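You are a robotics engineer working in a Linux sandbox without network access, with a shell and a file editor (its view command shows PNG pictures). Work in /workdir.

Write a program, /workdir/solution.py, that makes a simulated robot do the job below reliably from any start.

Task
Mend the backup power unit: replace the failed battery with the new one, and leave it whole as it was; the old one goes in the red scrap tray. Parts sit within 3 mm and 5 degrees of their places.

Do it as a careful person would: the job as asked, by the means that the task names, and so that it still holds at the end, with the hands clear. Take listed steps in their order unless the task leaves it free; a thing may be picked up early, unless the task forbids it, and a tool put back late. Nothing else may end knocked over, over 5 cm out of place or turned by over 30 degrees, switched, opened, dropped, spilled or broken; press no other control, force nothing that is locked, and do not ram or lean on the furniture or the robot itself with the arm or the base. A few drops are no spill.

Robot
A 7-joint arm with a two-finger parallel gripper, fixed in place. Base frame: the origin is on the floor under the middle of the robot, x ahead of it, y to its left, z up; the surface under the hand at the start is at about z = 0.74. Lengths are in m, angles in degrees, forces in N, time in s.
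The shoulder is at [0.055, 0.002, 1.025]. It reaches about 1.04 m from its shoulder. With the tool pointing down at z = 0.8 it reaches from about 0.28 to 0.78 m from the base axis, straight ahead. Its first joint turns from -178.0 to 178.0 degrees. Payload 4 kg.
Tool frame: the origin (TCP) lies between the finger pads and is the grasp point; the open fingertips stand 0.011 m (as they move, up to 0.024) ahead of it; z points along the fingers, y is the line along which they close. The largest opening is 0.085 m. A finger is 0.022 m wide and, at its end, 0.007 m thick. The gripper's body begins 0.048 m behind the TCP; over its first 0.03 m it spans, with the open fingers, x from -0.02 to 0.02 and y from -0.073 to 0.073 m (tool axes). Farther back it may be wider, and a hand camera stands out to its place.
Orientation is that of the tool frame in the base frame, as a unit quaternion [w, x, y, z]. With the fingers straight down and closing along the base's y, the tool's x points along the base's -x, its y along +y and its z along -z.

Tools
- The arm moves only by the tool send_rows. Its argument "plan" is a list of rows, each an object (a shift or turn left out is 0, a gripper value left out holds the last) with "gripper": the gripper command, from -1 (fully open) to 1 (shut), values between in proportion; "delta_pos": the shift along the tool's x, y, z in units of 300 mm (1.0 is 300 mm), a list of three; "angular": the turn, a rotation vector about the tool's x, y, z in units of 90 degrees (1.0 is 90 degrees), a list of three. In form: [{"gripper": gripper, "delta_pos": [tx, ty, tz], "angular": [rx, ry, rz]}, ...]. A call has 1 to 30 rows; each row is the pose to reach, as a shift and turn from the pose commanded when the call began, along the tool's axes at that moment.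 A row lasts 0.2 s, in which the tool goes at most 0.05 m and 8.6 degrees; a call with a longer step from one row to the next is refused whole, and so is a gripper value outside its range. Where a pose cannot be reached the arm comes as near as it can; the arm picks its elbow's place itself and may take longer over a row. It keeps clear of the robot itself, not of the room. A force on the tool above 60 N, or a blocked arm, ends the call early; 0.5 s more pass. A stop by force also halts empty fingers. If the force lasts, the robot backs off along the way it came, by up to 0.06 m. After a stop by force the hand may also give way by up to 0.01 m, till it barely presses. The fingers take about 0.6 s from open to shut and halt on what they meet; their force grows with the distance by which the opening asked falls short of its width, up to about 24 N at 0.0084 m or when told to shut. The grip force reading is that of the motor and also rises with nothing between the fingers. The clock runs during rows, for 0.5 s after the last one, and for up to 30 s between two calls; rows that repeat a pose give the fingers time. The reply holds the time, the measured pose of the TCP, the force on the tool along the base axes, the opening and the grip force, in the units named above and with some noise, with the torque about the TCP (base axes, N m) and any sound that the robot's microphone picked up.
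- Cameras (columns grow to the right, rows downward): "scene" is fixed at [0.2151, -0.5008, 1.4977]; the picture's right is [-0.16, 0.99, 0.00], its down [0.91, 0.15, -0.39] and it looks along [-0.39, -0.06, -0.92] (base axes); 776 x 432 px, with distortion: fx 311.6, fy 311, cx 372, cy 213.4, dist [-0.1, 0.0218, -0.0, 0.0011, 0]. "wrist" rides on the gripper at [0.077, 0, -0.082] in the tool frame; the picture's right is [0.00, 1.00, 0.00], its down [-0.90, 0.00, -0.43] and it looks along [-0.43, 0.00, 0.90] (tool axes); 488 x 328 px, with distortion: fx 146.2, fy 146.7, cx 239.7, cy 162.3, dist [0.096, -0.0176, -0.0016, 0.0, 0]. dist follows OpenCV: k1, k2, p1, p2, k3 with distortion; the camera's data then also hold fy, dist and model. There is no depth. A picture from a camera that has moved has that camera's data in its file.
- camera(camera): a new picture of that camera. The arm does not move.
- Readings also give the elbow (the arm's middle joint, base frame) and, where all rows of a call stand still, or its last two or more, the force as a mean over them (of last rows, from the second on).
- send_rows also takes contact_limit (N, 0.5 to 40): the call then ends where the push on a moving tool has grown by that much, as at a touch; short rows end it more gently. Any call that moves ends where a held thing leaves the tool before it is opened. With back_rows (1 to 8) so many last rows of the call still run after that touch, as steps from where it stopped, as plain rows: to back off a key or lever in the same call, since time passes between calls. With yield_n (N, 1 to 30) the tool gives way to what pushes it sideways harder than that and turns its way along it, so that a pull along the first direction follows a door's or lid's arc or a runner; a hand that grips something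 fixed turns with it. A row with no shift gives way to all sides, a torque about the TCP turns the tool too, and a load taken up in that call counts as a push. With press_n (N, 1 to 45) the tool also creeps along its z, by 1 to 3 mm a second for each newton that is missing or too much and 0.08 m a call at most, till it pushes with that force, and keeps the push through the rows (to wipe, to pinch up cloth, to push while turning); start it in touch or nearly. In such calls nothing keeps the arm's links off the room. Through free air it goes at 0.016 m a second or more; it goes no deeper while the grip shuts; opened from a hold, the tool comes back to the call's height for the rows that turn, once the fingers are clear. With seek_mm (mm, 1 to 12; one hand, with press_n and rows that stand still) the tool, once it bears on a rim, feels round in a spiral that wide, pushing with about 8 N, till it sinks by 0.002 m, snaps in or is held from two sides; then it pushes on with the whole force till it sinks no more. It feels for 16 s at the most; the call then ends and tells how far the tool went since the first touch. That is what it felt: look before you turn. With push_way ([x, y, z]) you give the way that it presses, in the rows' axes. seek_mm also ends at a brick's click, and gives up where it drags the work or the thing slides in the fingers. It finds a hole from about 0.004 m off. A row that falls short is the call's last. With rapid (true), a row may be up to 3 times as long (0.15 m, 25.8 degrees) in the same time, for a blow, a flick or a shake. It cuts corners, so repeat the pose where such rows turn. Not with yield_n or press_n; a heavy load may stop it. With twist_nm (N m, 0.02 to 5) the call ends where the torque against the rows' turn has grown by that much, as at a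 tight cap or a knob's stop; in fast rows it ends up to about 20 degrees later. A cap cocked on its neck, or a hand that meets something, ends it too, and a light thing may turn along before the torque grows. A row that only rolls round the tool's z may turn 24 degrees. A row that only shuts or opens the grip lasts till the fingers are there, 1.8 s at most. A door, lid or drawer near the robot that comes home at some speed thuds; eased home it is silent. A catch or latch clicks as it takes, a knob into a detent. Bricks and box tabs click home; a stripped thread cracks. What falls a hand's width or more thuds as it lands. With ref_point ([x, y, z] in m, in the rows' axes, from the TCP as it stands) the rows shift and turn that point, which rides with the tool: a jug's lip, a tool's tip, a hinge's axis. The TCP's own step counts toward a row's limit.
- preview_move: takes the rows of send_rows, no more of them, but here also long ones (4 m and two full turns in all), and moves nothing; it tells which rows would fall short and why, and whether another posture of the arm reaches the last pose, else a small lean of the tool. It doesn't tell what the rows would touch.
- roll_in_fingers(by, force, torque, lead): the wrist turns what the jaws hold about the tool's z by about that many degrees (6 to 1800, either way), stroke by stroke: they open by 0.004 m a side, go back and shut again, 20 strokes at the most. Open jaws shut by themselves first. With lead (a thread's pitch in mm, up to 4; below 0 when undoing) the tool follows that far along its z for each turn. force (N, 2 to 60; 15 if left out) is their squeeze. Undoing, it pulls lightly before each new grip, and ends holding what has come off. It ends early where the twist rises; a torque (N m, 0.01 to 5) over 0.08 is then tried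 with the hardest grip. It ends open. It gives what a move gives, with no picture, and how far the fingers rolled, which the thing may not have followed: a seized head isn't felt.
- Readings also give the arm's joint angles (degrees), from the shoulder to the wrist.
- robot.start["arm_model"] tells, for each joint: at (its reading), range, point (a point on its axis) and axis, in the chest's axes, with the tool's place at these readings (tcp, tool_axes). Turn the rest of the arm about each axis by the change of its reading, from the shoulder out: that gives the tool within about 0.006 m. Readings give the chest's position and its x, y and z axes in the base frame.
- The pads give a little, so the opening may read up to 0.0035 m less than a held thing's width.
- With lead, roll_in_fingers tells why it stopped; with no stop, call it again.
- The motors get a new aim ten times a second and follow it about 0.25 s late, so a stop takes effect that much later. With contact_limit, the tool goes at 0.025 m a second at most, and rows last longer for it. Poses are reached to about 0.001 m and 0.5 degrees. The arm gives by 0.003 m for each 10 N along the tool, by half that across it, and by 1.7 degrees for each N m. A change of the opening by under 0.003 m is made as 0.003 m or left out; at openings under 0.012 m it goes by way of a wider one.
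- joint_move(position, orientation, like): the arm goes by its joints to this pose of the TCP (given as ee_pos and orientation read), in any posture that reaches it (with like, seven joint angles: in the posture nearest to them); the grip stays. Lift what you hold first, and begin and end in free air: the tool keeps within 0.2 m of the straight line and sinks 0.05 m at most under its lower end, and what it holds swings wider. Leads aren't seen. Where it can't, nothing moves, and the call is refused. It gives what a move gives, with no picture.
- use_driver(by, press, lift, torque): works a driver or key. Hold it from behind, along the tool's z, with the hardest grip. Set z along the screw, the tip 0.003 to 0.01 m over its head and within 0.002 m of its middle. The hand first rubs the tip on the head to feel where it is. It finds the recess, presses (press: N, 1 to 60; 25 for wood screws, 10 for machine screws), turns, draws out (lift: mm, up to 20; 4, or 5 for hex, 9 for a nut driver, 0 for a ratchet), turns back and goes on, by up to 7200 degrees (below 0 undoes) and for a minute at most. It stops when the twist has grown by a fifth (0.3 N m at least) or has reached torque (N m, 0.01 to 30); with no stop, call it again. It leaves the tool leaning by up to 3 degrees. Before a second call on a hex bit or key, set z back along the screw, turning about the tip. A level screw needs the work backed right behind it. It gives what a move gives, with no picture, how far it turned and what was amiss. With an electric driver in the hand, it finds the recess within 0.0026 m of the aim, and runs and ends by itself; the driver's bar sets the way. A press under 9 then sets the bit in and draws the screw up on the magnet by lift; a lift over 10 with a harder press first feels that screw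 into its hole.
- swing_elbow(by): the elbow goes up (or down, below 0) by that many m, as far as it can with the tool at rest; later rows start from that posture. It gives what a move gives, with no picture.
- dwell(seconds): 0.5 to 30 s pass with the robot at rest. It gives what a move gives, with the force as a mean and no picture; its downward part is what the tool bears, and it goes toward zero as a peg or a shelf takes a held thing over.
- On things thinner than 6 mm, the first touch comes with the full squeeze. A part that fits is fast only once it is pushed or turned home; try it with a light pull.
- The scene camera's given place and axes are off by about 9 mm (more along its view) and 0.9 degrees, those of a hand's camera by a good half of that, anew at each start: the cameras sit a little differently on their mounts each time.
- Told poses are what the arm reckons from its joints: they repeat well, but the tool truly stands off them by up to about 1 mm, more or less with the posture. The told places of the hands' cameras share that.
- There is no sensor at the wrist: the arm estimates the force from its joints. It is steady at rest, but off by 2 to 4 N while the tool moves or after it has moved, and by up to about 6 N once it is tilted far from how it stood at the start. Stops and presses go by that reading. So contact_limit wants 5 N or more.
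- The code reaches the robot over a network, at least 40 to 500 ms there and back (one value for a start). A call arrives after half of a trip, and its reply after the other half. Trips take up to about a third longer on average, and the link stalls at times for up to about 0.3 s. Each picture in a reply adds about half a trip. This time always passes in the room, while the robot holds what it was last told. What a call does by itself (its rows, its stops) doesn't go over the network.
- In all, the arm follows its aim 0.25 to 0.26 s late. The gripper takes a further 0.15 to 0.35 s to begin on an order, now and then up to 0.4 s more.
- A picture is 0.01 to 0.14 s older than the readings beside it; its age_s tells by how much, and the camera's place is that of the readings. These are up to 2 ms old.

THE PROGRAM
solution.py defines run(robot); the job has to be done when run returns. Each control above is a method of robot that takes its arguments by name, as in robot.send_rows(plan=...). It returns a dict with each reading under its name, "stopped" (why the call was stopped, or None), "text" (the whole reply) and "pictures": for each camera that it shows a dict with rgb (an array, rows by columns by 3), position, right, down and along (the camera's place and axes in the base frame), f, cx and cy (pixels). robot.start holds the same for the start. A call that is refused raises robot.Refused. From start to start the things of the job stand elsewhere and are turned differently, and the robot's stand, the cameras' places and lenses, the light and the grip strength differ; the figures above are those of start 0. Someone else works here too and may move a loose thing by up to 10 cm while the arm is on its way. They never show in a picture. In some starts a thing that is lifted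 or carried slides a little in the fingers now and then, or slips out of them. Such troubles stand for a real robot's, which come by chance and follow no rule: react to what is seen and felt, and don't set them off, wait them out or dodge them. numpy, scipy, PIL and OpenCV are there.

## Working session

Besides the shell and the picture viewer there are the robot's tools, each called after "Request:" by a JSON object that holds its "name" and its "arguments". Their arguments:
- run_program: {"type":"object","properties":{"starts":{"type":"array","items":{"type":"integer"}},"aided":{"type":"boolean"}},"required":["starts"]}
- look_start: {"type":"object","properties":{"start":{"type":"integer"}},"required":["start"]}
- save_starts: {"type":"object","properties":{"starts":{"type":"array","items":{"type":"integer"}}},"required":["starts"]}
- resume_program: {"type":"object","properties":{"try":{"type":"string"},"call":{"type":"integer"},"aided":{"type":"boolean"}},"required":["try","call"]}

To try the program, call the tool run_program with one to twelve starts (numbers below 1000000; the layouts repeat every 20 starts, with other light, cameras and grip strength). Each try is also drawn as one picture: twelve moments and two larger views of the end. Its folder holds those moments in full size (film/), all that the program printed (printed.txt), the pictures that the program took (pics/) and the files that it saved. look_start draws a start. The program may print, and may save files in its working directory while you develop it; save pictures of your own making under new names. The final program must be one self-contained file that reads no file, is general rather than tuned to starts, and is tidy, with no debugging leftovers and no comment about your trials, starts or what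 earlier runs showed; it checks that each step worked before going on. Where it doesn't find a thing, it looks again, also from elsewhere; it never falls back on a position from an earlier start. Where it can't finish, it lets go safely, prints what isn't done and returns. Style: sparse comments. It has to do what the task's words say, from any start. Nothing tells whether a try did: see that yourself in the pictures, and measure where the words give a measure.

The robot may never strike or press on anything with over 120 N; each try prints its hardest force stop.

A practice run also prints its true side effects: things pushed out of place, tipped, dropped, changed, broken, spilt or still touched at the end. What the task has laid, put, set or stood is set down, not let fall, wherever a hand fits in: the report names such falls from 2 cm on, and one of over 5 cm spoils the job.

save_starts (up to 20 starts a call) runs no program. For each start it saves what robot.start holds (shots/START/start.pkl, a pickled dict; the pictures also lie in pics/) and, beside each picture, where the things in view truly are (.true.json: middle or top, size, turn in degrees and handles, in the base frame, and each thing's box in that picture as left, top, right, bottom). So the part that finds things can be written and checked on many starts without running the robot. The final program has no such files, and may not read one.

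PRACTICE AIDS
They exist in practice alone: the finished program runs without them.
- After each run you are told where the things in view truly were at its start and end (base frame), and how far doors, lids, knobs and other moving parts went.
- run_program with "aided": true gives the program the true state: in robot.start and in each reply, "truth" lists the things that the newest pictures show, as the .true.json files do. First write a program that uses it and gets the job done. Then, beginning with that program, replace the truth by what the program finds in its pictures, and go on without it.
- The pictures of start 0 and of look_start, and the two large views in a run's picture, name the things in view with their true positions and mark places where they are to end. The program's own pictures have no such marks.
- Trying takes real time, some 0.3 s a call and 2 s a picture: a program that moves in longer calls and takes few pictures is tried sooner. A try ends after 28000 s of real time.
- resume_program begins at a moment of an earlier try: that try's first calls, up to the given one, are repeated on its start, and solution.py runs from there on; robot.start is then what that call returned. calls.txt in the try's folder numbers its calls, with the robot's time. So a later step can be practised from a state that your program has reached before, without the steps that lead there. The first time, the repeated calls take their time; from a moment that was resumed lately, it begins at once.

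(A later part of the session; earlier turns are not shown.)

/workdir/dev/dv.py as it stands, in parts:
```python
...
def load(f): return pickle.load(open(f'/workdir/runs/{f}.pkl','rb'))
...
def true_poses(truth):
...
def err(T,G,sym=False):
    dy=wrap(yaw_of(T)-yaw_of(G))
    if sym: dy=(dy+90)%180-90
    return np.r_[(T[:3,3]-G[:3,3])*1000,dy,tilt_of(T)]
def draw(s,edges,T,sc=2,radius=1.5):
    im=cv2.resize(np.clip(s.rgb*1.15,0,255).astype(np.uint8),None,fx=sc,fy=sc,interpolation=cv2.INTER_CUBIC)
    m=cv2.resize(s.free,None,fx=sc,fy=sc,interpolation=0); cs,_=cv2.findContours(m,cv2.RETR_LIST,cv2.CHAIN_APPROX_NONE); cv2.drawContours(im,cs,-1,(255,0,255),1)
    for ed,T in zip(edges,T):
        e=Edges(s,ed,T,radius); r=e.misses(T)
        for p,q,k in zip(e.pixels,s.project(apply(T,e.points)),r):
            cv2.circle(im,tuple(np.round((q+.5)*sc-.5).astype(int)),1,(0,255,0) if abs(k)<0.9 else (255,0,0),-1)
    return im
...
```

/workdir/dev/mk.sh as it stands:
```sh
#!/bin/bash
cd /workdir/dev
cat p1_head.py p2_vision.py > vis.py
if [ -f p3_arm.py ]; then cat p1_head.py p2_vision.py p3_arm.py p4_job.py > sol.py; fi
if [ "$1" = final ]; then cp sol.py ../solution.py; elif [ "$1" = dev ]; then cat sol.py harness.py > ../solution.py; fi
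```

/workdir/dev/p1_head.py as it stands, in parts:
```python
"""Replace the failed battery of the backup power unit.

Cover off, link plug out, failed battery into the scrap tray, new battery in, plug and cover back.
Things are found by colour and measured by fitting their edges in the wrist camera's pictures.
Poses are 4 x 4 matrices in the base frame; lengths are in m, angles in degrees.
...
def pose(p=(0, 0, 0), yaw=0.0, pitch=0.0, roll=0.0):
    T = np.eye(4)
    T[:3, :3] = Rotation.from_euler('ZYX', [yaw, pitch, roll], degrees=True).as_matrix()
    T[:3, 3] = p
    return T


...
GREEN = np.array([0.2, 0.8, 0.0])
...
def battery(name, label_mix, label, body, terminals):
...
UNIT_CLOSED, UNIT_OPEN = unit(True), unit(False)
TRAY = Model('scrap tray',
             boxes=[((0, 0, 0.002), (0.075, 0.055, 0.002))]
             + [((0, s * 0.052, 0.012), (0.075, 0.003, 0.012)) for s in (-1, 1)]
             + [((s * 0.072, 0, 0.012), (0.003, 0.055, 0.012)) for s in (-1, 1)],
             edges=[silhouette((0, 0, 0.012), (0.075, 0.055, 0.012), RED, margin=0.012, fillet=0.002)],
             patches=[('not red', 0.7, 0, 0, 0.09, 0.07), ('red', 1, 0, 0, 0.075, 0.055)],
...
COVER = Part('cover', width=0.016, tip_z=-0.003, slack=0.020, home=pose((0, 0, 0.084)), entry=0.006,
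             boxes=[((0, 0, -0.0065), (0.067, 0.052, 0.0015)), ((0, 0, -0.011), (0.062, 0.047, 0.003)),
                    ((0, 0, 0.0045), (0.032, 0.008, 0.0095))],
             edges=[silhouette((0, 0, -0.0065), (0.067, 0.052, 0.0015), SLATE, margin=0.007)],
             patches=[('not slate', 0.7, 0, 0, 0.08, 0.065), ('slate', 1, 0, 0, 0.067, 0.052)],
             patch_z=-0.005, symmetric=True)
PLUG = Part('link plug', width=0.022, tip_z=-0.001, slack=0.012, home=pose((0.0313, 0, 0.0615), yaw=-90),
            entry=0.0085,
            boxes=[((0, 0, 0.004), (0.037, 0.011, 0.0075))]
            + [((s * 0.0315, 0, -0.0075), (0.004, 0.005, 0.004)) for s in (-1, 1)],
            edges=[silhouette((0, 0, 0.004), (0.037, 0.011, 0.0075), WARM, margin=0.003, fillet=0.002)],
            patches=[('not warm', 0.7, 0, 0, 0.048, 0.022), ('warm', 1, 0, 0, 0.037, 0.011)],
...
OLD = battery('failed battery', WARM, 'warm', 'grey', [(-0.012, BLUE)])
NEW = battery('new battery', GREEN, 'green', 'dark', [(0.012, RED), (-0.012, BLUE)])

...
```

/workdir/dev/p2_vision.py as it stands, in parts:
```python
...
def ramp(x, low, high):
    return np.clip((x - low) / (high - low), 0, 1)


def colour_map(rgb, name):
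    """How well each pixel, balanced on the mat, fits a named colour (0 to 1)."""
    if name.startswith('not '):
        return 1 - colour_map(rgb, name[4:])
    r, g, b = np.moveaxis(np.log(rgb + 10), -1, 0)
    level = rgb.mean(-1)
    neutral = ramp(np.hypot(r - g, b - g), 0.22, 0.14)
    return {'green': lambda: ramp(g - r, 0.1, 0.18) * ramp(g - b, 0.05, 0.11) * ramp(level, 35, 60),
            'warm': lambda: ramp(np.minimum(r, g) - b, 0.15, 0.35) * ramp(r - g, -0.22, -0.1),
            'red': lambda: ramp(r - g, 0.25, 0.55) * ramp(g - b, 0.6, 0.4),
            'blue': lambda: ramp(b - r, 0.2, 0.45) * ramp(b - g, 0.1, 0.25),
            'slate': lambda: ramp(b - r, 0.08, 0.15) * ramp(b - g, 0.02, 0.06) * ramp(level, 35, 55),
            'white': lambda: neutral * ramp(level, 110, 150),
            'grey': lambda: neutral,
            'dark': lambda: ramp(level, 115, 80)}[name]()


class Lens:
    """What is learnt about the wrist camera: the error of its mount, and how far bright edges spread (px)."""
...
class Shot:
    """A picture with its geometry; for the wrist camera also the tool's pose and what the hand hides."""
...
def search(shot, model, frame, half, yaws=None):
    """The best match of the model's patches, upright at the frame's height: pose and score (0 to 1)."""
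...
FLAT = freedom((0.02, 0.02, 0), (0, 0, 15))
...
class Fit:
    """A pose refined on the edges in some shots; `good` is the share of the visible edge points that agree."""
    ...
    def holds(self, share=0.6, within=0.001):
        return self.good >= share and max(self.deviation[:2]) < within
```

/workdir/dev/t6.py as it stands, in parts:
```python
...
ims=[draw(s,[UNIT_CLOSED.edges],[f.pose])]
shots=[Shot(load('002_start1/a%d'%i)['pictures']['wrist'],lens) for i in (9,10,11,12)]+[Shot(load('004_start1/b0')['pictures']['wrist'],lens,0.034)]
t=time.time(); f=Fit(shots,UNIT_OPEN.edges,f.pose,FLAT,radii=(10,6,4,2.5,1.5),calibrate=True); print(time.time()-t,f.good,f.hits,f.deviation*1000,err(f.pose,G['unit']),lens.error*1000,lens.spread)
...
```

View /tmp/b.png

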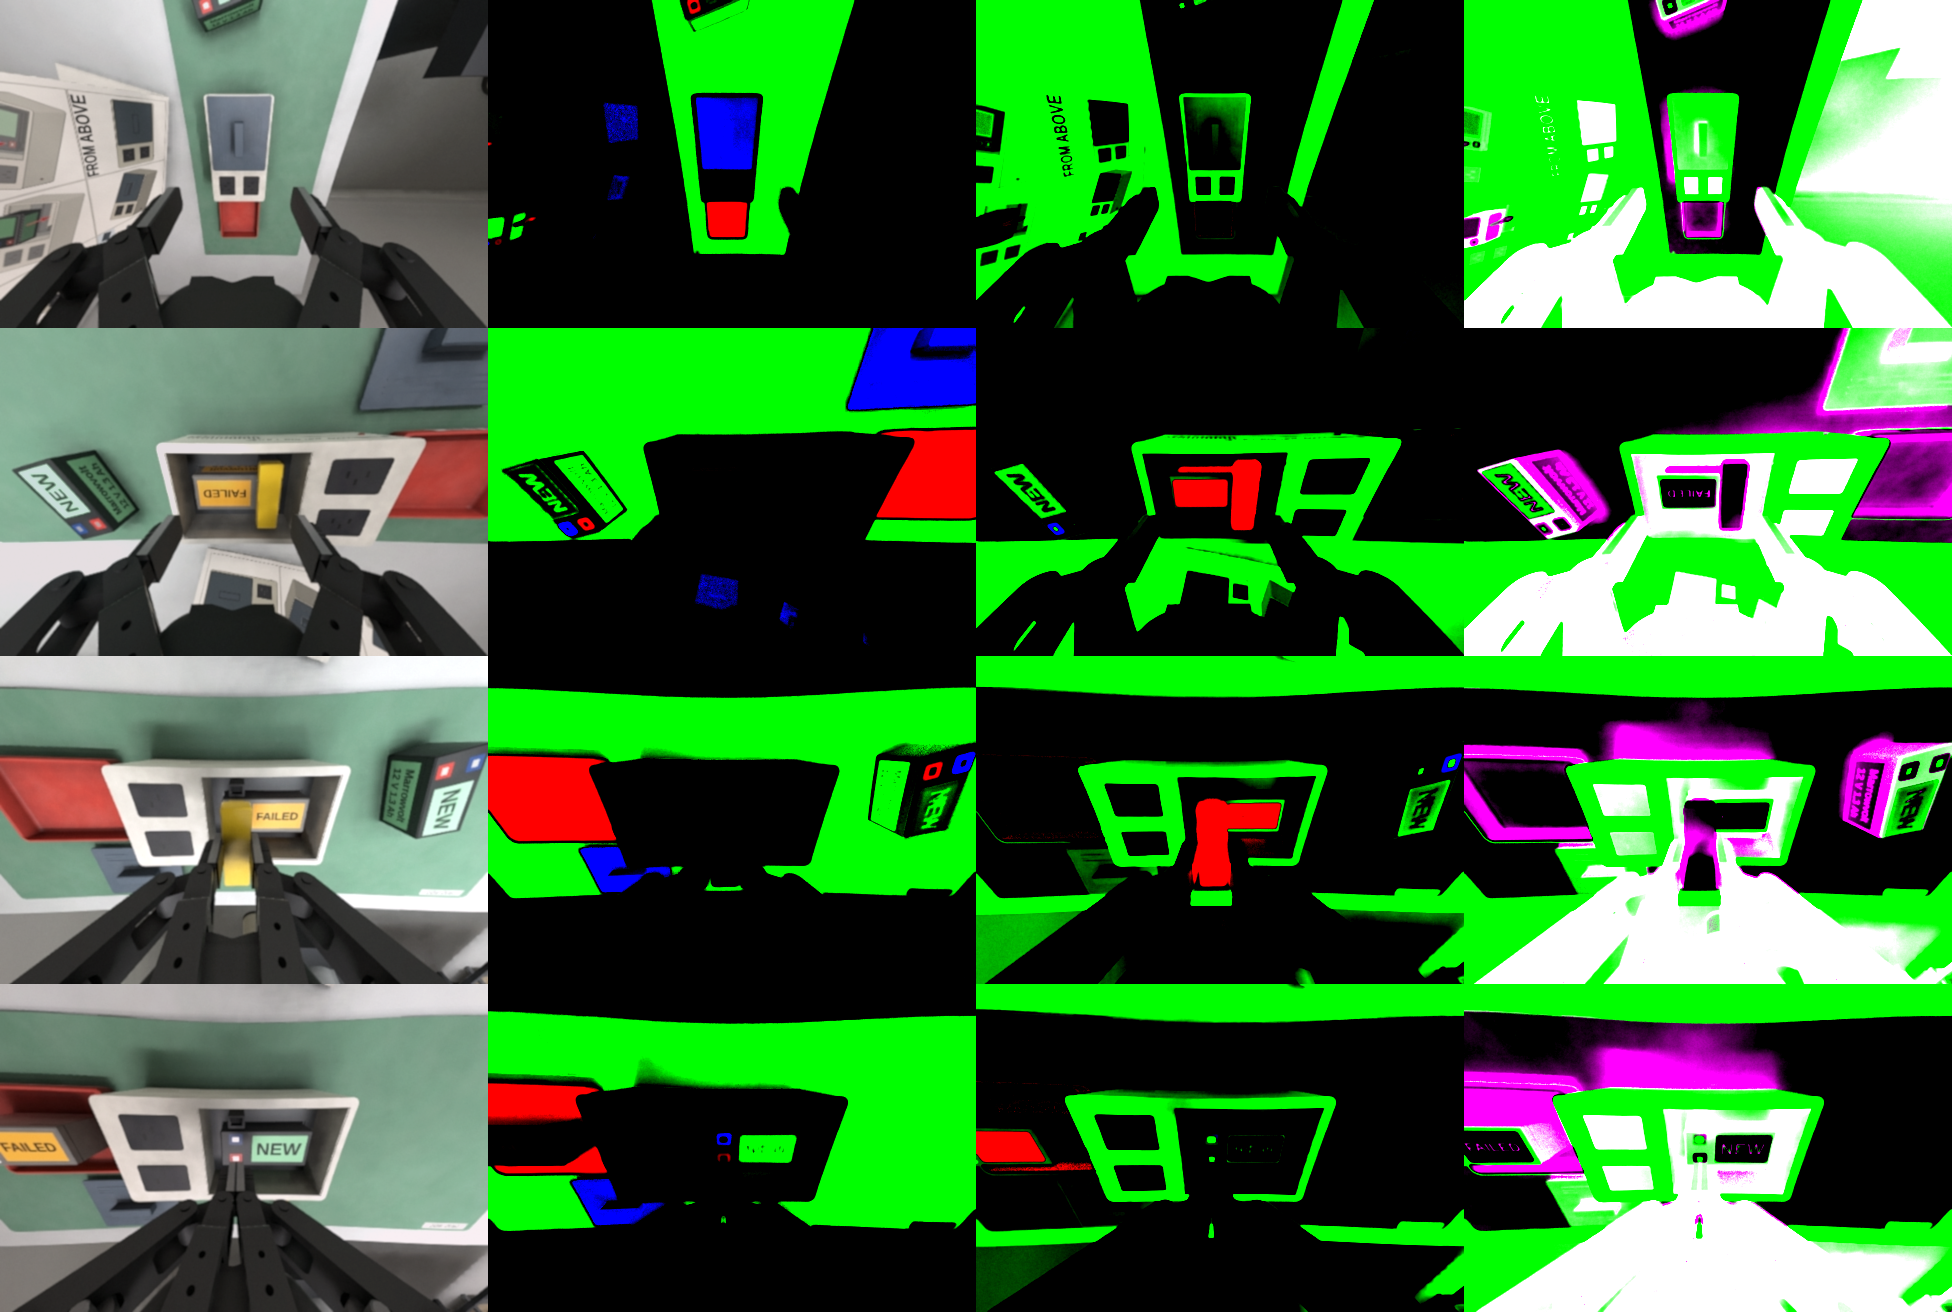

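```bash
cd /workdir/dev; python - <<'E'
s=open('p1_head.py').read()
s=s.replace("NEW = battery('new battery', GREEN, 'green', 'dark',","NEW = battery('new battery', GREEN, 'pale', 'dark',")
open('p1_head.py','w').write(s)
s=open('p2_vision.py').read()
s=s.replace("            'grey': lambda: neutral,","            'pale': lambda: ramp(g - np.maximum(r, b), -0.04, 0.0) * ramp(level, 60, 100) * ramp(g - b, 0.4, 0.3),\n            'grey': lambda: neutral,")
open('p2_vision.py','w').write(s)
E
./mk.sh
cat > t7.py <<'E'
from dv import *
import sys
lens=Lens(); lens.error=np.array([-4.16,2.91,0.89,1.33,2.2,-3.79])*1e-3; lens.spread=0.73
F=['002_start1/a%d'%i for i in range(13)]+['004_start1/b%d'%i for i in range(17)]+['005_start1/c%d'%i for i in range(16)]
gaps=dict(a2=.036,a3=.036,a4=.016,a5=.016,a6=.016,a7=.016,b0=.034,b1=.034,b2=.022,b3=.022,b4=.022,b5=.034,b6=.034,b7=.04,b8=.04,b10=.053,b11=.043,b12=.043,c0=.06,c1=.06,c2=.043,c3=.043,c4=.043,c5=.043,c6=.043,c7=.053,c8=0,c9=0,c10=0,c11=.034,c12=.016,c13=0,c14=0,c15=.04)
which=sys.argv[1]; ims=[]
for f in F:
    r=load(f); k=f.split('/')[1]
    s=Shot(r['pictures']['wrist'],lens,gaps.get(k,0.085)); G=true_poses(r['truth'])
    if which not in G: continue
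    m={'unit':UNIT_CLOSED if k in('a0','a1','a2','a3','a4') else UNIT_OPEN,'tray':TRAY,'cover':COVER,'link plug':PLUG,'failed battery':OLD,'new battery':NEW}[which]
    g=G[which]
    t=time.time(); T,sc=search(s,m,pose(g[:3,3]),(0.12,0.12)); t=time.time()-t
    ft=Fit([s],m.edges,T,FLAT)
    print(k,'%.2fs sc %.2f'%(t,sc),err(T,g,m.symmetric)[[0,1,3]],'fit %.2f %d'%(ft.good,ft.hits),err(ft.pose,g,m.symmetric)[[0,1,3]],ft.deviation[:2]*1000,'z',round(g[2,3],3),'OK' if ft.holds() else '')
    ims.append(draw(s,[m.edges],[ft.pose],1))
    cv2.putText(ims[-1],k,(4,14),0,0.5,(255,0,0),1)
E
for w in unit tray cover 'link plug' 'failed battery' 'new battery'; do echo == $w; python t7.py "$w"; done
```

```text
== unit
a0 0.39s sc 0.83 [-1.47 -1.47  0.  ] fit 1.00 82 [-0.84 -0.53  0.15] [0.29 0.3 ] z 0.746 OK
a1 0.38s sc 0.83 [-1.47 -1.47  0.  ] fit 1.00 82 [ 0.35 -0.83  0.14] [0.23 0.14] z 0.746 OK
a2 0.39s sc 0.68 [-1.47 -1.47  0.  ] fit 1.00 36 [-0.41 -0.32  0.11] [0.4  0.14] z 0.746 OK
a3 0.39s sc 0.56 [-1.47 -1.47  0.  ] fit 0.91 21 [-0.91 -0.47  0.11] [0.42 0.13] z 0.746 OK
a4 0.39s sc 0.54 [-17.47 -33.47 -90.  ] fit 0.17 10 [-17.47 -35.13 -88.65] [0.3  0.87] z 0.746 
a5 0.31s sc 0.56 [-13.47 -37.47 -90.  ] fit 0.13 16 [-17.46 -37.45 -88.24] [0.27 0.26] z 0.746 
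a6 0.30s sc 0.55 [-121.47 -121.47  -30.  ] fit 0.09 8 [-124.24 -125.25  -28.  ] [0.51 2.04] z 0.746 
a7 0.31s sc 0.45 [74.53 26.53 30.  ] fit 0.00 0 [74.53 26.53 30.  ] [20. 20.] z 0.746 
a8 0.30s sc 0.70 [ 2.53 -9.47  5.  ] fit 1.00 59 [ 0.15 -0.03  0.11] [0.1  0.35] z 0.746 OK
a9 0.32s sc 0.81 [-1.47 -1.47  0.  ] fit 1.00 152 [-0.23 -0.74  0.11] [0.1  0.12] z 0.746 OK
a10 0.31s sc 0.76 [-1.47 -1.47  0.  ] fit 0.98 113 [ 0.2  -0.37  0.11] [0.17 0.1 ] z 0.746 OK
a11 0.31s sc 0.75 [-1.47 -1.47  0.  ] fit 0.93 101 [ 0.22 -0.54  0.21] [0.11 0.16] z 0.746 OK
a12 0.31s sc 0.80 [-1.47 -1.47  0.  ] fit 0.96 146 [-0.21 -0.63  0.21] [0.08 0.07] z 0.746 OK
b0 0.31s sc 0.71 [ 2.53 -1.47  0.  ] fit 0.92 98 [ 0.95 -0.53  0.2 ] [0.09 0.16] z 0.746 OK
b1 0.32s sc 0.65 [2.53 2.53 0.  ] fit 0.69 66 [ 0.55 -0.33  0.27] [0.1  0.14] z 0.746 OK
b2 0.31s sc 0.70 [ 2.53 -1.47  0.  ] fit 0.86 86 [ 0.76 -0.6   0.22] [0.09 0.15] z 0.746 OK
b3 0.32s sc 0.71 [ 2.53 -1.47  0.  ] fit 0.97 113 [ 1.02 -0.48  0.25] [0.09 0.16] z 0.746 OK
b4 0.32s sc 0.46 [-29.47  42.53  95.  ] fit 0.10 2 [-29.42  42.04  98.49] [ 1.19 19.97] z 0.746 
b5 0.32s sc 0.45 [-29.47  42.53  95.  ] fit 0.10 2 [-29.38  41.94  98.63] [ 1.29 19.96] z 0.746 
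b6 0.32s sc 0.58 [-1.47 -1.47  0.  ] fit 0.94 44 [0.66 0.28 0.18] [0.13 0.14] z 0.746 OK
b7 0.32s sc 0.48 [ -1.47  18.53 -10.  ] fit 0.80 16 [ 1.35  0.88 -0.14] [0.41 0.84] z 0.746 OK
b8 0.32s sc 0.49 [-73.47  98.53  90.  ] fit 0.23 15 [-74.35  99.24  90.16] [0.08 0.38] z 0.746 
b9 0.32s sc 0.73 [ 2.53 -1.47  0.  ] fit 0.97 113 [ 0.95 -0.19  0.06] [0.15 0.1 ] z 0.746 OK
b10 0.33s sc 0.52 [ 54.53 -93.47 135.  ] fit 0.15 7 [ 54.32 -93.96 134.15] [0.3  0.38] z 0.746 
b11 0.32s sc 0.56 [-89.47 -97.47 -45.  ] fit 0.10 10 [-86.54 -97.06 -45.21] [0.65 0.53] z 0.746 
b12 0.32s sc 0.43 [118.53 -85.47 -35.  ] fit 0.05 1 [119.51 -86.16 -35.53] [10.21 20.  ] z 0.746 
b13 0.31s sc 0.74 [ 2.53 -1.47  0.  ] fit 0.99 115 [ 1.17 -0.5   0.04] [0.16 0.1 ] z 0.746 OK
b14 0.31s sc 0.67 [ 2.53 -1.47  0.  ] fit 0.93 100 [ 0.63 -0.17  0.07] [0.07 0.09] z 0.746 OK
b15 0.31s sc 0.77 [2.53 2.53 0.  ] fit 0.87 116 [ 0.89 -0.04  0.1 ] [0.08 0.07] z 0.746 OK
b16 0.31s sc 0.68 [ 2.53 -1.47  0.  ] fit 0.77 70 [ 0.84 -0.1   0.18] [0.09 0.12] z 0.746 OK
c0 0.31s sc 0.59 [ -5.47 -93.47 100.  ] fit 0.09 6 [-10.56 -93.72  96.95] [0.39 1.32] z 0.746 
c1 0.31s sc 0.45 [ 38.53 -37.47 165.  ] fit 0.05 1 [ 38.34 -38.22 166.03] [20.   17.44] z 0.746 
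c2 0.31s sc 0.45 [ 38.53 -37.47 165.  ] fit 0.05 1 [ 38.37 -38.09 165.85] [20.   17.44] z 0.746 
c3 0.30s sc 0.59 [-13.47 -93.47  95.  ] fit 0.14 10 [-14.5  -92.21  94.02] [0.36 1.08] z 0.746 
c4 0.30s sc 0.63 [ 2.53 -1.47  0.  ] fit 0.82 83 [ 0.13 -0.38  0.08] [0.14 0.15] z 0.746 OK
c5 0.30s sc 0.58 [-93.47 -93.47 -30.  ] fit 0.22 10 [-92.95 -93.02 -31.18] [0.17 0.86] z 0.746 
c6 0.31s sc 0.55 [-93.47 -89.47 -30.  ] fit 0.27 10 [-90.48 -88.8  -31.7 ] [0.13 0.64] z 0.746 
c7 0.30s sc 0.65 [-1.47 -1.47  0.  ] fit 1.00 97 [-0.82 -0.74  0.12] [0.11 0.17] z 0.746 OK
c8 0.30s sc 0.46 [-25.47  42.53  95.  ] fit 0.46 11 [-25.48  42.37  90.32] [ 1.64 19.93] z 0.746 
c9 0.30s sc 0.79 [-1.47 -1.47  0.  ] fit 1.00 116 [ 0.04 -0.2   0.29] [0.1  0.15] z 0.746 OK
c10 0.30s sc 0.74 [-1.47  2.53  0.  ] fit 0.92 91 [-0.44 -0.44  0.27] [0.08 0.13] z 0.746 OK
c11 0.30s sc 0.78 [-1.47 -1.47  0.  ] fit 0.94 101 [-0.18 -0.7   0.25] [0.1  0.16] z 0.746 OK
c12 0.31s sc 0.46 [82.53 26.53 40.  ] fit 0.06 2 [89.82 26.05 43.84] [ 0.9 13.9] z 0.746 
c13 0.30s sc 0.64 [ 2.53 -9.47  5.  ] fit 1.00 45 [-0.32 -0.08  0.15] [0.08 0.33] z 0.746 OK
c14 0.30s sc 0.57 [  74.53   -1.47 -180.  ] fit 0.23 17 [  71.21   -0.26 -179.82] [0.35 0.51] z 0.746 
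c15 0.30s sc 0.70 [-1.47 -1.47  0.  ] fit 1.00 98 [ 0.02 -0.51  0.13] [0.19 0.14] z 0.746 OK
== tray
a0 0.01s sc 0.93 [ 5.98 -2.02  0.  ] fit 0.75 42 [ 2.04 -0.05  0.15] [0.69 0.61] z 0.746 OK
a1 0.01s sc 0.75 [33.98 -2.02  0.  ] fit 0.38 12 [33.98 -0.54 -0.02] [20.   0.9] z 0.746 
a2 0.01s sc 0.49 [-106.02 -110.02  -60.  ] fit 0.00 0 [-106.02 -110.02  -60.  ] [20. 20.] z 0.746 
a3 0.01s sc 0.49 [-102.02  117.98   50.  ] fit 0.00 0 [-102.02  117.98   50.  ] [20. 20.] z 0.746 
a4 0.01s sc 0.49 [-102.02   89.98   50.  ] fit 0.00 0 [-102.02   89.98   50.  ] [20. 20.] z 0.746 
a5 0.01s sc 0.48 [-98.02  89.98  50.  ] fit 0.00 0 [-98.02  89.98  50.  ] [20. 20.] z 0.746 
a6 0.01s sc 0.50 [ 49.98 -26.02 -50.  ] fit 0.00 0 [ 49.98 -26.02 -50.  ] [20. 20.] z 0.746 
a7 0.01s sc 0.72 [-10.02   1.98 -10.  ] fit 0.40 12 [-10.12  -0.67   0.47] [19.67  3.64] z 0.746 
a8 0.01s sc 0.86 [-2.02  1.98  0.  ] fit 0.75 33 [ 2.84 -0.25  0.15] [0.26 0.29] z 0.746 OK
a9 0.01s sc 0.88 [ 1.98 -2.02  0.  ] fit 0.71 40 [ 2.36 -0.42  0.42] [0.59 0.48] z 0.746 OK
a10 0.01s sc 0.61 [ 21.98  13.98 -90.  ] fit 0.20 6 [ 21.96  19.37 -89.72] [ 1.11 20.  ] z 0.746 
a11 0.01s sc 0.72 [29.98 -2.02  0.  ] fit 0.56 18 [29.95 -0.66  0.13] [20.   0.3] z 0.746 
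a12 0.01s sc 0.63 [  9.98  17.98 -90.  ] fit 0.44 11 [  9.98  19.78 -89.92] [ 0.26 20.  ] z 0.746 
b0 0.01s sc 0.80 [17.98  1.98  0.  ] fit 0.61 23 [17.96  1.77  0.04] [20.    0.22] z 0.746 
b1 0.01s sc 0.58 [ 17.98 -18.02  85.  ] fit 0.46 11 [ 18.33 -18.54 -89.77] [0.33 0.88] z 0.746 
b2 0.01s sc 0.71 [25.98  1.98  0.  ] fit 0.56 18 [26.    1.67 -0.57] [20.    0.34] z 0.746 
b3 0.01s sc 0.85 [5.98 1.98 0.  ] fit 0.67 31 [2.12 1.75 0.28] [0.44 0.18] z 0.746 OK
b4 0.01s sc 0.47 [  1.98 121.98  60.  ] fit 0.00 0 [  1.98 121.98  60.  ] [20. 20.] z 0.746 
b5 0.01s sc 0.47 [  1.98 121.98  60.  ] fit 0.00 0 [  1.98 121.98  60.  ] [20. 20.] z 0.746 
b6 0.01s sc 0.53 [17.98  1.98  0.  ] fit 0.45 9 [17.98  0.8   0.02] [20.    0.28] z 0.746 
b7 0.01s sc 0.48 [-10.02  21.98 -55.  ] fit 0.10 2 [ -3.57  25.9  -51.64] [19.95  3.27] z 0.746 
b8 0.01s sc 0.47 [-102.02  -46.02  -50.  ] fit 0.05 1 [-103.29  -46.61  -54.8 ] [19.29  9.23] z 0.746 
b9 0.01s sc 0.62 [ 21.98  17.98 -90.  ] fit 0.21 6 [ 21.97  19.38 -89.63] [ 1.11 20.  ] z 0.746 
b10 0.01s sc 0.46 [-122.02  121.98   50.  ] fit 0.00 0 [-122.02  121.98   50.  ] [20. 20.] z 0.746 
b11 0.02s sc 0.50 [61.98 -2.02  0.  ] fit 0.25 5 [62.66 -0.2   0.23] [ 4.98 10.75] z 0.746 
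b12 0.02s sc 0.58 [-22.02  -6.02 -90.  ] fit 0.26 12 [-19.64  -6.01 -89.77] [20.    0.15] z 0.746 
b13 0.01s sc 0.52 [41.98 -2.02  0.  ] fit 0.22 5 [41.98 -1.99 -1.02] [19.99  1.85] z 0.746 
b14 0.01s sc 0.47 [  5.98  13.98 -90.  ] fit 0.00 0 [  5.98  13.98 -90.  ] [20. 20.] z 0.746 
b15 0.01s sc 0.47 [  9.98 -22.02  75.  ] fit 0.30 6 [  9.98 -18.65 -89.97] [ 5.21 19.32] z 0.746 
b16 0.01s sc 0.47 [ 85.98 117.98  60.  ] fit 0.00 0 [ 85.98 117.98  60.  ] [20. 20.] z 0.746 
c1 0.01s sc 0.40 [101.98  93.98  45.  ] fit 0.00 0 [101.98  93.98  45.  ] [20. 20.] z 0.746 
c2 0.01s sc 0.40 [  81.98 -118.02    0.  ] fit 0.00 0 [  81.98 -118.02    0.  ] [20. 20.] z 0.746 
c4 0.01s sc 0.47 [-54.02 -18.02 -90.  ] fit 0.00 0 [-54.02 -18.02 -90.  ] [20. 20.] z 0.746 
c5 0.01s sc 0.47 [-78.02  -6.02 -90.  ] fit 0.00 0 [-78.02  -6.02 -90.  ] [20. 20.] z 0.746 
c6 0.01s sc 0.47 [-82.02 -30.02 -90.  ] fit 0.00 0 [-82.02 -30.02 -90.  ] [20. 20.] z 0.746 
c7 0.01s sc 0.47 [-62.02 -26.02 -90.  ] fit 0.00 0 [-62.02 -26.02 -90.  ] [20. 20.] z 0.746 
c8 0.01s sc 0.47 [ -6.02 117.98  60.  ] fit 0.00 0 [ -6.02 117.98  60.  ] [20. 20.] z 0.746 
c9 0.01s sc 0.53 [17.98  1.98  0.  ] fit 0.61 23 [17.97  2.19  0.15] [20.   0.2] z 0.746 
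c10 0.01s sc 0.47 [ 37.98 -34.02  50.  ] fit 0.05 1 [ 36.97 -33.14  49.17] [20.   12.74] z 0.746 
c11 0.01s sc 0.53 [17.98  1.98  0.  ] fit 0.61 23 [17.98  1.63  0.34] [20.    0.22] z 0.746 
c12 0.01s sc 0.51 [-2.02 65.98 -5.  ] fit 0.07 2 [-2.04 65.76 -5.01] [20.    0.55] z 0.746 
c13 0.01s sc 0.55 [-42.02   9.98  55.  ] fit 0.06 3 [-34.82   9.8   44.93] [1.09 1.03] z 0.746 
c14 0.01s sc 0.47 [-102.02   73.98   50.  ] fit 0.00 0 [-102.02   73.98   50.  ] [20. 20.] z 0.746 
c15 0.01s sc 0.55 [37.98 -2.02  0.  ] fit 0.28 9 [37.97 -0.73 -0.36] [20.    0.97] z 0.746 
== cover
a0 0.01s sc 0.93 [-3.08  0.92  0.  ] fit 1.00 56 [ 0.68 -0.43  0.17] [0.21 0.28] z 0.83 OK
a1 0.01s sc 0.92 [ 0.92 -3.08  0.  ] fit 1.00 56 [ 0.46 -0.77  0.17] [0.1  0.13] z 0.83 OK
a2 0.01s sc 0.78 [0.92 0.92 0.  ] fit 1.00 40 [ 0.31 -0.31  0.2 ] [0.12 0.17] z 0.83 OK
a3 0.01s sc 0.73 [0.92 0.92 0.  ] fit 1.00 38 [ 0.37 -0.52  0.22] [0.1  0.19] z 0.83 OK
a4 0.01s sc 0.71 [0.92 0.92 0.  ] fit 1.00 36 [ 0.44 -0.31  0.26] [0.1  0.15] z 0.83 OK
a5 0.01s sc 0.71 [0.92 0.92 0.  ] fit 0.75 27 [ 0.51 -0.47  0.19] [0.1  0.18] z 0.838 OK
a6 0.01s sc 0.71 [0.92 0.92 0.  ] fit 1.00 36 [0.15 0.19 0.22] [0.1  0.17] z 0.9 OK
a7 0.01s sc 0.73 [0.92 0.92 0.  ] fit 0.89 33 [ 0.34 -0.21  0.42] [0.15 0.22] z 0.76 OK
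a8 0.01s sc 0.98 [0.92 0.92 0.  ] fit 0.93 52 [0.15 0.38 0.36] [0.32 0.33] z 0.76 OK
a9 0.01s sc 0.67 [-3.08 -3.08  0.  ] fit 0.70 23 [ 0.13 -3.05 -0.81] [0.82 0.43] z 0.76 OK
a10 0.01s sc 0.60 [-3.08  0.92  0.  ] fit 0.54 15 [-1.7   6.39  6.51] [0.64 0.74] z 0.76 
a11 0.01s sc 0.63 [-3.08 -3.08  0.  ] fit 0.78 18 [-2.76 -2.67 -0.27] [0.48 0.29] z 0.76 OK
a12 0.01s sc 0.49 [-39.08  -3.08   0.  ] fit 0.65 13 [-39.07  -3.97   0.24] [20.    0.15] z 0.76 
b0 0.01s sc 0.59 [ 16.92  12.92 -90.  ] fit 0.60 18 [ 15.58   6.25 -89.46] [0.48 0.33] z 0.76 OK
b1 0.01s sc 0.51 [ 0.92 -3.08  0.  ] fit 0.78 21 [ 1.58 -4.58  0.33] [0.27 0.46] z 0.76 OK
b2 0.01s sc 0.56 [ 16.92  12.92 -90.  ] fit 0.55 16 [ 15.68   6.69 -89.46] [0.54 0.31] z 0.76 
b3 0.01s sc 0.62 [ 16.92  12.92 -90.  ] fit 0.59 19 [ 15.64   7.22 -89.76] [0.54 0.35] z 0.76 
b4 0.01s sc 0.71 [-3.08  0.92  0.  ] fit 0.75 24 [-4.55  1.14  0.39] [0.23 0.27] z 0.76 OK
b5 0.01s sc 0.69 [-3.08  0.92  0.  ] fit 0.80 24 [-4.67  0.98  0.45] [0.23 0.27] z 0.76 OK
b6 0.01s sc 0.93 [0.92 0.92 0.  ] fit 0.48 27 [ 0.42 -2.39  0.44] [0.25 0.23] z 0.76 
b7 0.01s sc 0.66 [-3.08  0.92  0.  ] fit 0.30 6 [-0.19  2.02  1.59] [0.7  1.03] z 0.76 
b8 0.01s sc 0.48 [-103.08 -111.08  -50.  ] fit 0.00 0 [-103.08 -111.08  -50.  ] [20. 20.] z 0.76 
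b9 0.01s sc 0.61 [-3.08  0.92  0.  ] fit 0.64 18 [-2.83  9.13  0.47] [0.46 0.37] z 0.76 OK
b10 0.01s sc 0.48 [-79.08 -11.08  50.  ] fit 0.05 1 [-77.84 -12.16  50.7 ] [20.    9.85] z 0.76 
b11 0.01s sc 0.48 [-27.08 -27.08  10.  ] fit 0.00 0 [-27.08 -27.08  10.  ] [20. 20.] z 0.76 
b12 0.01s sc 0.82 [ 0.92 -3.08  0.  ] fit 0.73 27 [ 0.23 -5.64  0.01] [0.21 0.2 ] z 0.76 OK
b13 0.01s sc 0.61 [-3.08  0.92  0.  ] fit 0.61 17 [-3.12  8.52  0.68] [0.52 0.43] z 0.76 OK
b14 0.01s sc 0.54 [-3.08 12.92  0.  ] fit 0.70 14 [ 0.18 13.51  0.17] [1.16 0.33] z 0.76 
b15 0.01s sc 0.50 [ 0.92 40.92  0.  ] fit 0.75 15 [ 0.98 44.35  0.23] [0.6 0.4] z 0.76 OK
b16 0.01s sc 0.82 [0.92 0.92 0.  ] fit 0.49 22 [2.21 0.63 0.38] [0.26 0.57] z 0.76 
c0 0.01s sc 0.47 [  8.92 112.92  75.  ] fit 0.00 0 [  8.92 112.92  75.  ] [20. 20.] z 0.76 
c1 0.01s sc 0.47 [-119.08   -3.08   75.  ] fit 0.00 0 [-119.08   -3.08   75.  ] [20. 20.] z 0.76 
c2 0.01s sc 0.47 [-107.08   40.92   75.  ] fit 0.00 0 [-107.08   40.92   75.  ] [20. 20.] z 0.76 
c3 0.01s sc 0.48 [-23.08 -15.08  85.  ] fit 0.40 8 [-22.83 -12.12  89.83] [1.85 1.2 ] z 0.76 
c4 0.01s sc 0.48 [-15.08  20.92 -90.  ] fit 0.55 11 [-15.06  21.14  89.62] [0.78 0.32] z 0.76 
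c5 0.01s sc 0.47 [-27.08 -51.08 -90.  ] fit 0.00 0 [-27.08 -51.08 -90.  ] [20. 20.] z 0.76 
c6 0.01s sc 0.47 [-31.08 -67.08 -90.  ] fit 0.00 0 [-31.08 -67.08 -90.  ] [20. 20.] z 0.76 
c7 0.01s sc 0.47 [-15.08   4.92 -90.  ] fit 0.45 9 [-15.22   4.93  89.96] [20.    0.27] z 0.76 
c8 0.01s sc 0.71 [-3.08  0.92  0.  ] fit 0.77 24 [-5.04  0.63  0.56] [0.23 0.26] z 0.76 OK
c9 0.01s sc 0.63 [ 16.92  12.92 -90.  ] fit 0.46 18 [ 16.26   6.7  -89.54] [0.49 0.36] z 0.76 
c10 0.01s sc 0.50 [ 16.92  12.92 -90.  ] fit 0.56 18 [ 15.49  10.84 -89.71] [0.5  0.32] z 0.76 
c11 0.01s sc 0.58 [ 16.92  12.92 -90.  ] fit 0.60 18 [ 15.83   6.34 -89.36] [0.5  0.36] z 0.76 OK
c12 0.01s sc 0.72 [0.92 0.92 0.  ] fit 0.92 33 [0.38 0.13 0.35] [0.17 0.21] z 0.76 OK
c13 0.01s sc 0.86 [0.92 0.92 0.  ] fit 0.89 42 [-0.67 -0.61  0.37] [0.27 0.28] z 0.76 OK
c14 0.01s sc 0.51 [-19.08 -15.08 -90.  ] fit 0.65 13 [-19.   -15.56 -89.56] [0.77 0.92] z 0.76 OK
c15 0.01s sc 0.52 [-19.08 -19.08 -90.  ] fit 0.55 11 [-19.07 -15.96  89.34] [1.42 1.36] z 0.76 
== link plug
a9 0.02s sc 0.84 [  2.2   2.2 -85. ] fit 0.87 26 [  1.37  -0.51 -89.8 ] [0.34 0.33] z 0.807 OK
a10 0.02s sc 0.88 [ 2.2 -2.8 90. ] fit 0.90 27 [  0.86  -0.23 -89.79] [0.24 0.17] z 0.807 OK
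a11 0.02s sc 0.89 [ 2.2 -0.3 90. ] fit 0.70 21 [  1.19  -1.26 -88.48] [0.57 0.2 ] z 0.807 OK
a12 0.02s sc 0.92 [ 2.2 -2.8 90. ] fit 0.80 24 [  0.62  -0.49 -89.05] [0.22 0.16] z 0.807 OK
b0 0.02s sc 0.82 [-0.3 -2.8 90. ] fit 0.93 28 [  0.26   0.34 -89.84] [0.53 0.14] z 0.807 OK
b1 0.02s sc 0.78 [-0.3 -5.3 90. ] fit 1.00 30 [ 0.14  0.48 89.86] [0.38 0.11] z 0.807 OK
b2 0.02s sc 0.84 [-22.8 -22.8 -10. ] fit 0.44 11 [-24.72 -20.41  -8.53] [0.26 0.27] z 0.827 
b3 0.02s sc 0.79 [-25.3 -30.3   0. ] fit 0.22 6 [-27.21 -30.97   8.27] [0.28 0.39] z 0.857 
b4 0.02s sc 0.76 [-0.3 -2.8 90. ] fit 0.70 14 [  0.25  -0.5  -89.94] [0.39 0.21] z 0.759 OK
b5 0.02s sc 0.85 [-0.3 -0.3 90. ] fit 1.00 30 [ 0.47  0.02 89.96] [0.4  0.11] z 0.757 OK
b6 0.02s sc 0.95 [-0.3 -0.3 90. ] fit 1.00 30 [  0.35   1.14 -89.92] [0.6  0.28] z 0.757 OK
b7 0.02s sc 0.90 [ 2.2 -0.3 90. ] fit 0.53 16 [  0.42  -0.06 -89.69] [0.26 0.07] z 0.757 
b8 0.02s sc 0.66 [ 7.2 -7.8 90. ] fit 0.75 15 [  1.89  -7.83 -89.7 ] [20.    0.27] z 0.757 
b9 0.02s sc 0.90 [-0.3 -0.3 85. ] fit 0.97 29 [ 0.8  0.2 90. ] [0.42 0.15] z 0.757 OK
b10 0.02s sc 0.83 [-2.8  7.2 75. ] fit 0.78 21 [  1.26   0.03 -89.58] [0.38 0.24] z 0.757 OK
b11 0.02s sc 0.87 [-0.3 -0.3 85. ] fit 0.97 29 [ 1.24  0.75 89.35] [0.63 0.24] z 0.757 OK
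b12 0.02s sc 0.48 [  97.2 -112.8   90. ] fit 0.00 0 [  97.2 -112.8   90. ] [20. 20.] z 0.757 
b13 0.02s sc 0.91 [-0.3 -2.8 90. ] fit 1.00 30 [ 0.95 -0.06 89.92] [0.36 0.15] z 0.757 OK
b14 0.02s sc 0.87 [-0.3 -0.3 85. ] fit 0.97 29 [ 0.82  0.1  89.83] [0.39 0.17] z 0.757 OK
b15 0.02s sc 0.88 [ 2.2 12.2 90. ] fit 0.70 21 [  1.17  -0.29 -89.62] [0.92 0.25] z 0.757 OK
b16 0.02s sc 0.91 [-0.3 -2.8 90. ] fit 0.97 29 [  1.25   0.45 -89.98] [0.59 0.17] z 0.757 OK
c0 0.02s sc 0.79 [ 4.7  9.7 90. ] fit 0.60 18 [ -0.05  -1.63 -89.36] [0.88 0.31] z 0.757 OK
c3 0.02s sc 0.82 [ 4.7  7.2 90. ] fit 0.67 20 [  0.93  -0.99 -89.12] [0.9  0.28] z 0.757 OK
c4 0.02s sc 0.91 [-0.3  2.2 90. ] fit 0.97 29 [ -0.51   0.38 -89.63] [0.53 0.19] z 0.757 OK
c5 0.02s sc 0.93 [-0.3  2.2 90. ] fit 0.43 13 [ -1.36   0.05 -88.66] [0.4  0.22] z 0.757 
c6 0.02s sc 0.90 [-0.3  4.7 90. ] fit 0.43 13 [-0.68 -0.21 89.8 ] [0.38 0.19] z 0.757 
c7 0.02s sc 0.90 [-0.3 -0.3 90. ] fit 1.00 30 [ -1.03   0.02 -89.52] [0.44 0.18] z 0.757 OK
c8 0.02s sc 0.88 [ -0.3  -0.3 -86. ] fit 0.93 28 [ -0.82  -0.44 -89.93] [0.29 0.1 ] z 0.757 OK
c14 0.02s sc 0.93 [-0.3  2.2 89. ] fit 0.87 26 [  0.18  -0.42 -89.93] [0.36 0.15] z 0.757 OK
c15 0.02s sc 0.92 [-0.3 -2.8 89. ] fit 0.93 28 [ -0.51   1.32 -89.82] [0.72 0.19] z 0.757 OK
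== failed battery
a8 0.07s sc 0.44 [21.95 21.95  0.  ] fit 0.00 0 [21.95 21.95  0.  ] [20. 20.] z 0.778 
a9 0.07s sc 0.41 [ 119.45  119.45 -130.  ] fit 0.00 0 [ 119.45  119.45 -130.  ] [20. 20.] z 0.778 
a10 0.07s sc 0.67 [ -38.05   -0.55 -180.  ] fit 0.62 15 [ -37.49   -0.48 -179.82] [0.59 0.2 ] z 0.778 OK
a11 0.07s sc 0.56 [ 41.95 -23.05 -25.  ] fit 0.17 5 [ 38.28 -29.66 -37.54] [0.75 0.71] z 0.778 
a12 0.07s sc 0.45 [34.45 49.45 95.  ] fit 0.30 8 [38.27 46.2  89.69] [0.36 0.58] z 0.778 
b0 0.07s sc 0.56 [ 36.95  36.95 -20.  ] fit 0.40 8 [30.72 32.1   0.16] [0.41 0.51] z 0.778 
b1 0.07s sc 0.57 [ 44.45  31.95 -45.  ] fit 0.25 5 [ 40.05  30.59 -51.61] [0.59 0.84] z 0.778 
b2 0.07s sc 0.57 [44.45  6.95 60.  ] fit 0.20 4 [37.49 12.16 78.9 ] [0.65 1.29] z 0.778 
b3 0.07s sc 0.57 [46.95 16.95 60.  ] fit 0.35 7 [38.47 23.83 83.66] [0.56 1.51] z 0.778 
b4 0.07s sc 0.44 [-15.55  -0.55  90.  ] fit 0.00 0 [-15.55  -0.55  90.  ] [20. 20.] z 0.778 
b5 0.07s sc 0.44 [71.95 -0.55 90.  ] fit 0.00 0 [71.95 -0.55 90.  ] [20. 20.] z 0.778 
b6 0.07s sc 0.58 [ 1.95 -0.55  0.  ] fit 0.50 10 [0.34 0.21 0.07] [0.32 0.15] z 0.778 
b7 0.07s sc 0.45 [  24.45  111.95 -110.  ] fit 0.05 1 [  30.54  109.77 -110.24] [20.  1.] z 0.778 
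b8 0.07s sc 0.71 [ 1.95 -0.55  0.  ] fit 1.00 25 [ 1.69 -1.29 -0.06] [0.27 0.16] z 0.778 OK
b9 0.07s sc 0.84 [ 1.95 -0.55  0.  ] fit 1.00 32 [ 0.26 -0.25  0.23] [0.13 0.15] z 0.778 OK
b10 0.07s sc 0.84 [ 1.95 -0.55  0.  ] fit 1.00 32 [ 0.52 -0.4   0.07] [0.16 0.11] z 0.778 OK
b11 0.07s sc 0.80 [ 1.95 -0.55  0.  ] fit 0.96 24 [ 1.14 -0.52  0.13] [0.18 0.14] z 0.867 OK
b12 0.07s sc 0.80 [-0.55 -0.55  0.  ] fit 1.00 26 [ 0.18 -0.09  0.16] [0.18 0.14] z 0.776 OK
b13 0.07s sc 0.46 [-30.55   1.95  95.  ] fit 0.35 7 [-27.37   0.82  90.06] [1.33 0.65] z 0.776 
b14 0.07s sc 0.44 [-85.55  14.45  90.  ] fit 0.00 0 [-85.55  14.45  90.  ] [20. 20.] z 0.776 
b15 0.07s sc 0.45 [-58.05 -10.55  65.  ] fit 0.00 0 [-58.05 -10.55  65.  ] [20. 20.] z 0.776 
b16 0.07s sc 0.44 [-78.05   4.45  60.  ] fit 0.00 0 [-78.05   4.45  60.  ] [20. 20.] z 0.776 
c9 0.07s sc 0.65 [-0.55  1.95  0.  ] fit 0.95 19 [1.23 1.17 0.13] [0.33 0.28] z 0.776 OK
c10 0.07s sc 0.45 [-45.55 -60.55 120.  ] fit 0.00 0 [-45.55 -60.55 120.  ] [20. 20.] z 0.776 
c11 0.07s sc 0.66 [-0.55 -0.55  0.  ] fit 0.95 19 [0.81 0.72 0.21] [0.32 0.28] z 0.776 OK
c12 0.07s sc 0.58 [-0.55 -0.55 -5.  ] fit 0.30 6 [ 0.75  0.02 -0.11] [0.52 0.54] z 0.776 
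c13 0.07s sc 0.74 [-0.55  1.95  0.  ] fit 1.00 32 [-0.11  0.46  0.31] [0.31 0.21] z 0.776 OK
c15 0.07s sc 0.55 [-5.55 -0.55  0.  ] fit 0.80 16 [1.14 0.25 0.33] [0.91 0.82] z 0.776 OK
== new battery
a0 0.07s sc 0.58 [ 46.95  -8.05 -86.  ] fit 0.22 6 [ 44.62 -11.6  -89.29] [0.31 1.02] z 0.772 
a1 0.07s sc 0.53 [  99.45  -63.05 -106.  ] fit 0.20 4 [  96.25  -57.73 -111.41] [0.78 2.06] z 0.772 
a2 0.07s sc 0.55 [  74.45   14.45 -106.  ] fit 0.00 0 [  74.45   14.45 -106.  ] [20. 20.] z 0.772 
a3 0.07s sc 0.55 [  86.95  -45.55 -106.  ] fit 0.10 2 [  84.14  -45.57 -105.66] [ 0.68 20.  ] z 0.772 
a4 0.07s sc 0.54 [  86.95  -45.55 -106.  ] fit 0.15 3 [  84.2   -45.43 -105.12] [0.71 2.92] z 0.772 
a5 0.07s sc 0.55 [  84.45  -48.05 -106.  ] fit 0.15 3 [  84.26  -48.06 -102.55] [ 1.21 19.97] z 0.772 
a6 0.07s sc 0.58 [  69.45  -18.05 -106.  ] fit 0.08 2 [ 64.03 -18.36 -98.92] [ 1.35 19.97] z 0.772 
a7 0.07s sc 0.40 [111.95  96.95 109.  ] fit 0.00 0 [111.95  96.95 109.  ] [20. 20.] z 0.772 
a8 0.07s sc 0.40 [111.95  96.95 109.  ] fit 0.00 0 [111.95  96.95 109.  ] [20. 20.] z 0.772 
a9 0.07s sc 0.55 [  84.45   46.95 -106.  ] fit 0.20 4 [  83.71   46.95 -105.84] [ 0.29 20.  ] z 0.772 
a10 0.07s sc 0.49 [ 119.45   91.95 -111.  ] fit 0.25 5 [ 119.44   89.18 -106.16] [19.93  1.77] z 0.772 
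a11 0.07s sc 0.84 [ 4.45 -0.55 -1.  ] fit 1.00 40 [ 1.94 -0.82  0.35] [0.2  0.21] z 0.772 OK
a12 0.07s sc 0.81 [ 1.95 -0.55 -1.  ] fit 1.00 32 [ 1.24 -0.69  0.47] [0.21 0.19] z 0.772 OK
b0 0.07s sc 0.70 [ 1.95 -0.55 -1.  ] fit 1.00 34 [ 1.3  -1.34  0.24] [0.26 0.15] z 0.772 OK
b1 0.07s sc 0.59 [ 44.45  26.95 -76.  ] fit 0.22 6 [ 46.93  26.99 -89.46] [0.29 0.68] z 0.772 
b2 0.07s sc 0.59 [ 4.45  1.95 -6.  ] fit 0.65 13 [ 1.25 -1.79  0.26] [0.46 0.21] z 0.772 OK
b3 0.07s sc 0.71 [ 4.45 -0.55 -6.  ] fit 1.00 39 [ 1.26 -1.33  0.16] [0.24 0.15] z 0.772 OK
b4 0.07s sc 0.52 [119.45 119.45 -71.  ] fit 0.00 0 [119.45 119.45 -71.  ] [20. 20.] z 0.772 
b5 0.07s sc 0.53 [119.45 119.45 -71.  ] fit 0.00 0 [119.45 119.45 -71.  ] [20. 20.] z 0.772 
b6 0.07s sc 0.58 [96.95 31.95 19.  ] fit 0.15 3 [96.1  30.83 16.42] [0.44 0.29] z 0.772 
b7 0.07s sc 0.40 [111.95  96.95 109.  ] fit 0.00 0 [111.95  96.95 109.  ] [20. 20.] z 0.772 
b8 0.07s sc 0.58 [  84.45  119.45 -106.  ] fit 0.10 2 [  84.39  117.98 -103.95] [20.   3.7] z 0.772 
b9 0.07s sc 0.49 [ 119.45   86.95 -101.  ] fit 0.25 5 [ 119.41   88.73 -105.32] [19.95  1.51] z 0.772 
b10 0.07s sc 0.54 [104.45 -63.05 -51.  ] fit 0.10 2 [110.46 -65.1  -32.23] [19.09  5.97] z 0.772 
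b11 0.07s sc 0.54 [  69.45   14.45 -106.  ] fit 0.00 0 [  69.45   14.45 -106.  ] [20. 20.] z 0.772 
b12 0.07s sc 0.40 [111.95  96.95 109.  ] fit 0.00 0 [111.95  96.95 109.  ] [20. 20.] z 0.772 
b13 0.07s sc 0.48 [ 119.45  106.95 -116.  ] fit 0.00 0 [ 119.45  106.95 -116.  ] [20. 20.] z 0.772 
b14 0.07s sc 0.54 [ 109.45   91.95 -111.  ] fit 0.15 3 [ 109.45   89.91 -105.25] [19.91  2.39] z 0.772 
b15 0.07s sc 0.63 [ 4.45  1.95 -1.  ] fit 0.80 16 [ 0.99 -0.73  0.23] [0.31 0.15] z 0.772 OK
b16 0.07s sc 0.60 [99.45 -5.55  9.  ] fit 0.15 3 [99.73 -8.36 12.31] [0.36 0.31] z 0.772 
c0 0.07s sc 0.67 [-0.55 -0.55 -1.  ] fit 0.97 39 [-0.55 -0.62  0.16] [0.25 0.18] z 0.772 OK
c1 0.07s sc 0.73 [-0.55  1.95 -1.  ] fit 1.00 40 [-0.19 -0.11  0.4 ] [0.15 0.1 ] z 0.772 OK
c2 0.07s sc 0.68 [-0.55  1.95 -1.  ] fit 1.00 35 [-0.27 -0.06  0.41] [0.17 0.12] z 0.772 OK
c3 0.07s sc 0.70 [-0.55  1.95 -1.  ] fit 1.00 35 [0.13 0.08 0.43] [0.16 0.12] z 0.864 OK
c4 0.07s sc 0.78 [-0.55 -0.55  0.  ] fit 1.00 35 [-1.23 -1.    0.34] [0.16 0.11] z 0.863 OK
c5 0.09s sc 0.81 [-0.55 -0.55  0.  ] fit 0.95 36 [-2.01 -0.4   0.32] [0.18 0.14] z 0.791 OK
c6 0.11s sc 0.83 [-0.55 -0.55  0.  ] fit 1.00 37 [-0.4  -0.34  0.07] [0.15 0.11] z 0.778 OK
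c7 0.08s sc 0.85 [-0.55 -0.55  0.  ] fit 1.00 40 [-0.6  -0.79  0.11] [0.23 0.16] z 0.778 OK
c8 0.10s sc 0.61 [ 61.95 106.95  90.  ] fit 0.35 7 [ 63.57 106.98  90.15] [20.    0.18] z 0.778 
c9 0.08s sc 0.63 [-5.55  9.45 35.  ] fit 0.19 5 [-2.24  9.39 24.92] [0.58 0.53] z 0.778 
c10 0.09s sc 0.74 [-0.55 -0.55  0.  ] fit 1.00 26 [-0.1  -0.52  0.31] [0.19 0.18] z 0.778 OK
c11 0.09s sc 0.58 [-23.05   6.95  60.  ] fit 0.23 6 [-23.08   8.01  47.36] [0.72 0.46] z 0.778 
c12 0.07s sc 0.53 [ 119.45   71.95 -100.  ] fit 0.05 1 [119.    72.03 -99.92] [20.    4.76] z 0.778 
c13 0.09s sc 0.53 [  79.45   96.95 -180.  ] fit 0.10 2 [  79.8    96.99 -175.47] [ 2.41 19.86] z 0.778 
c14 0.08s sc 0.62 [-0.55 -0.55  0.  ] fit 0.90 18 [ 0.52 -0.71  0.18] [0.24 0.24] z 0.778 OK
c15 0.10s sc 0.89 [ 1.95 -0.55  0.  ] fit 1.00 40 [ 0.11 -0.68  0.26] [0.28 0.23] z 0.778 OK
```

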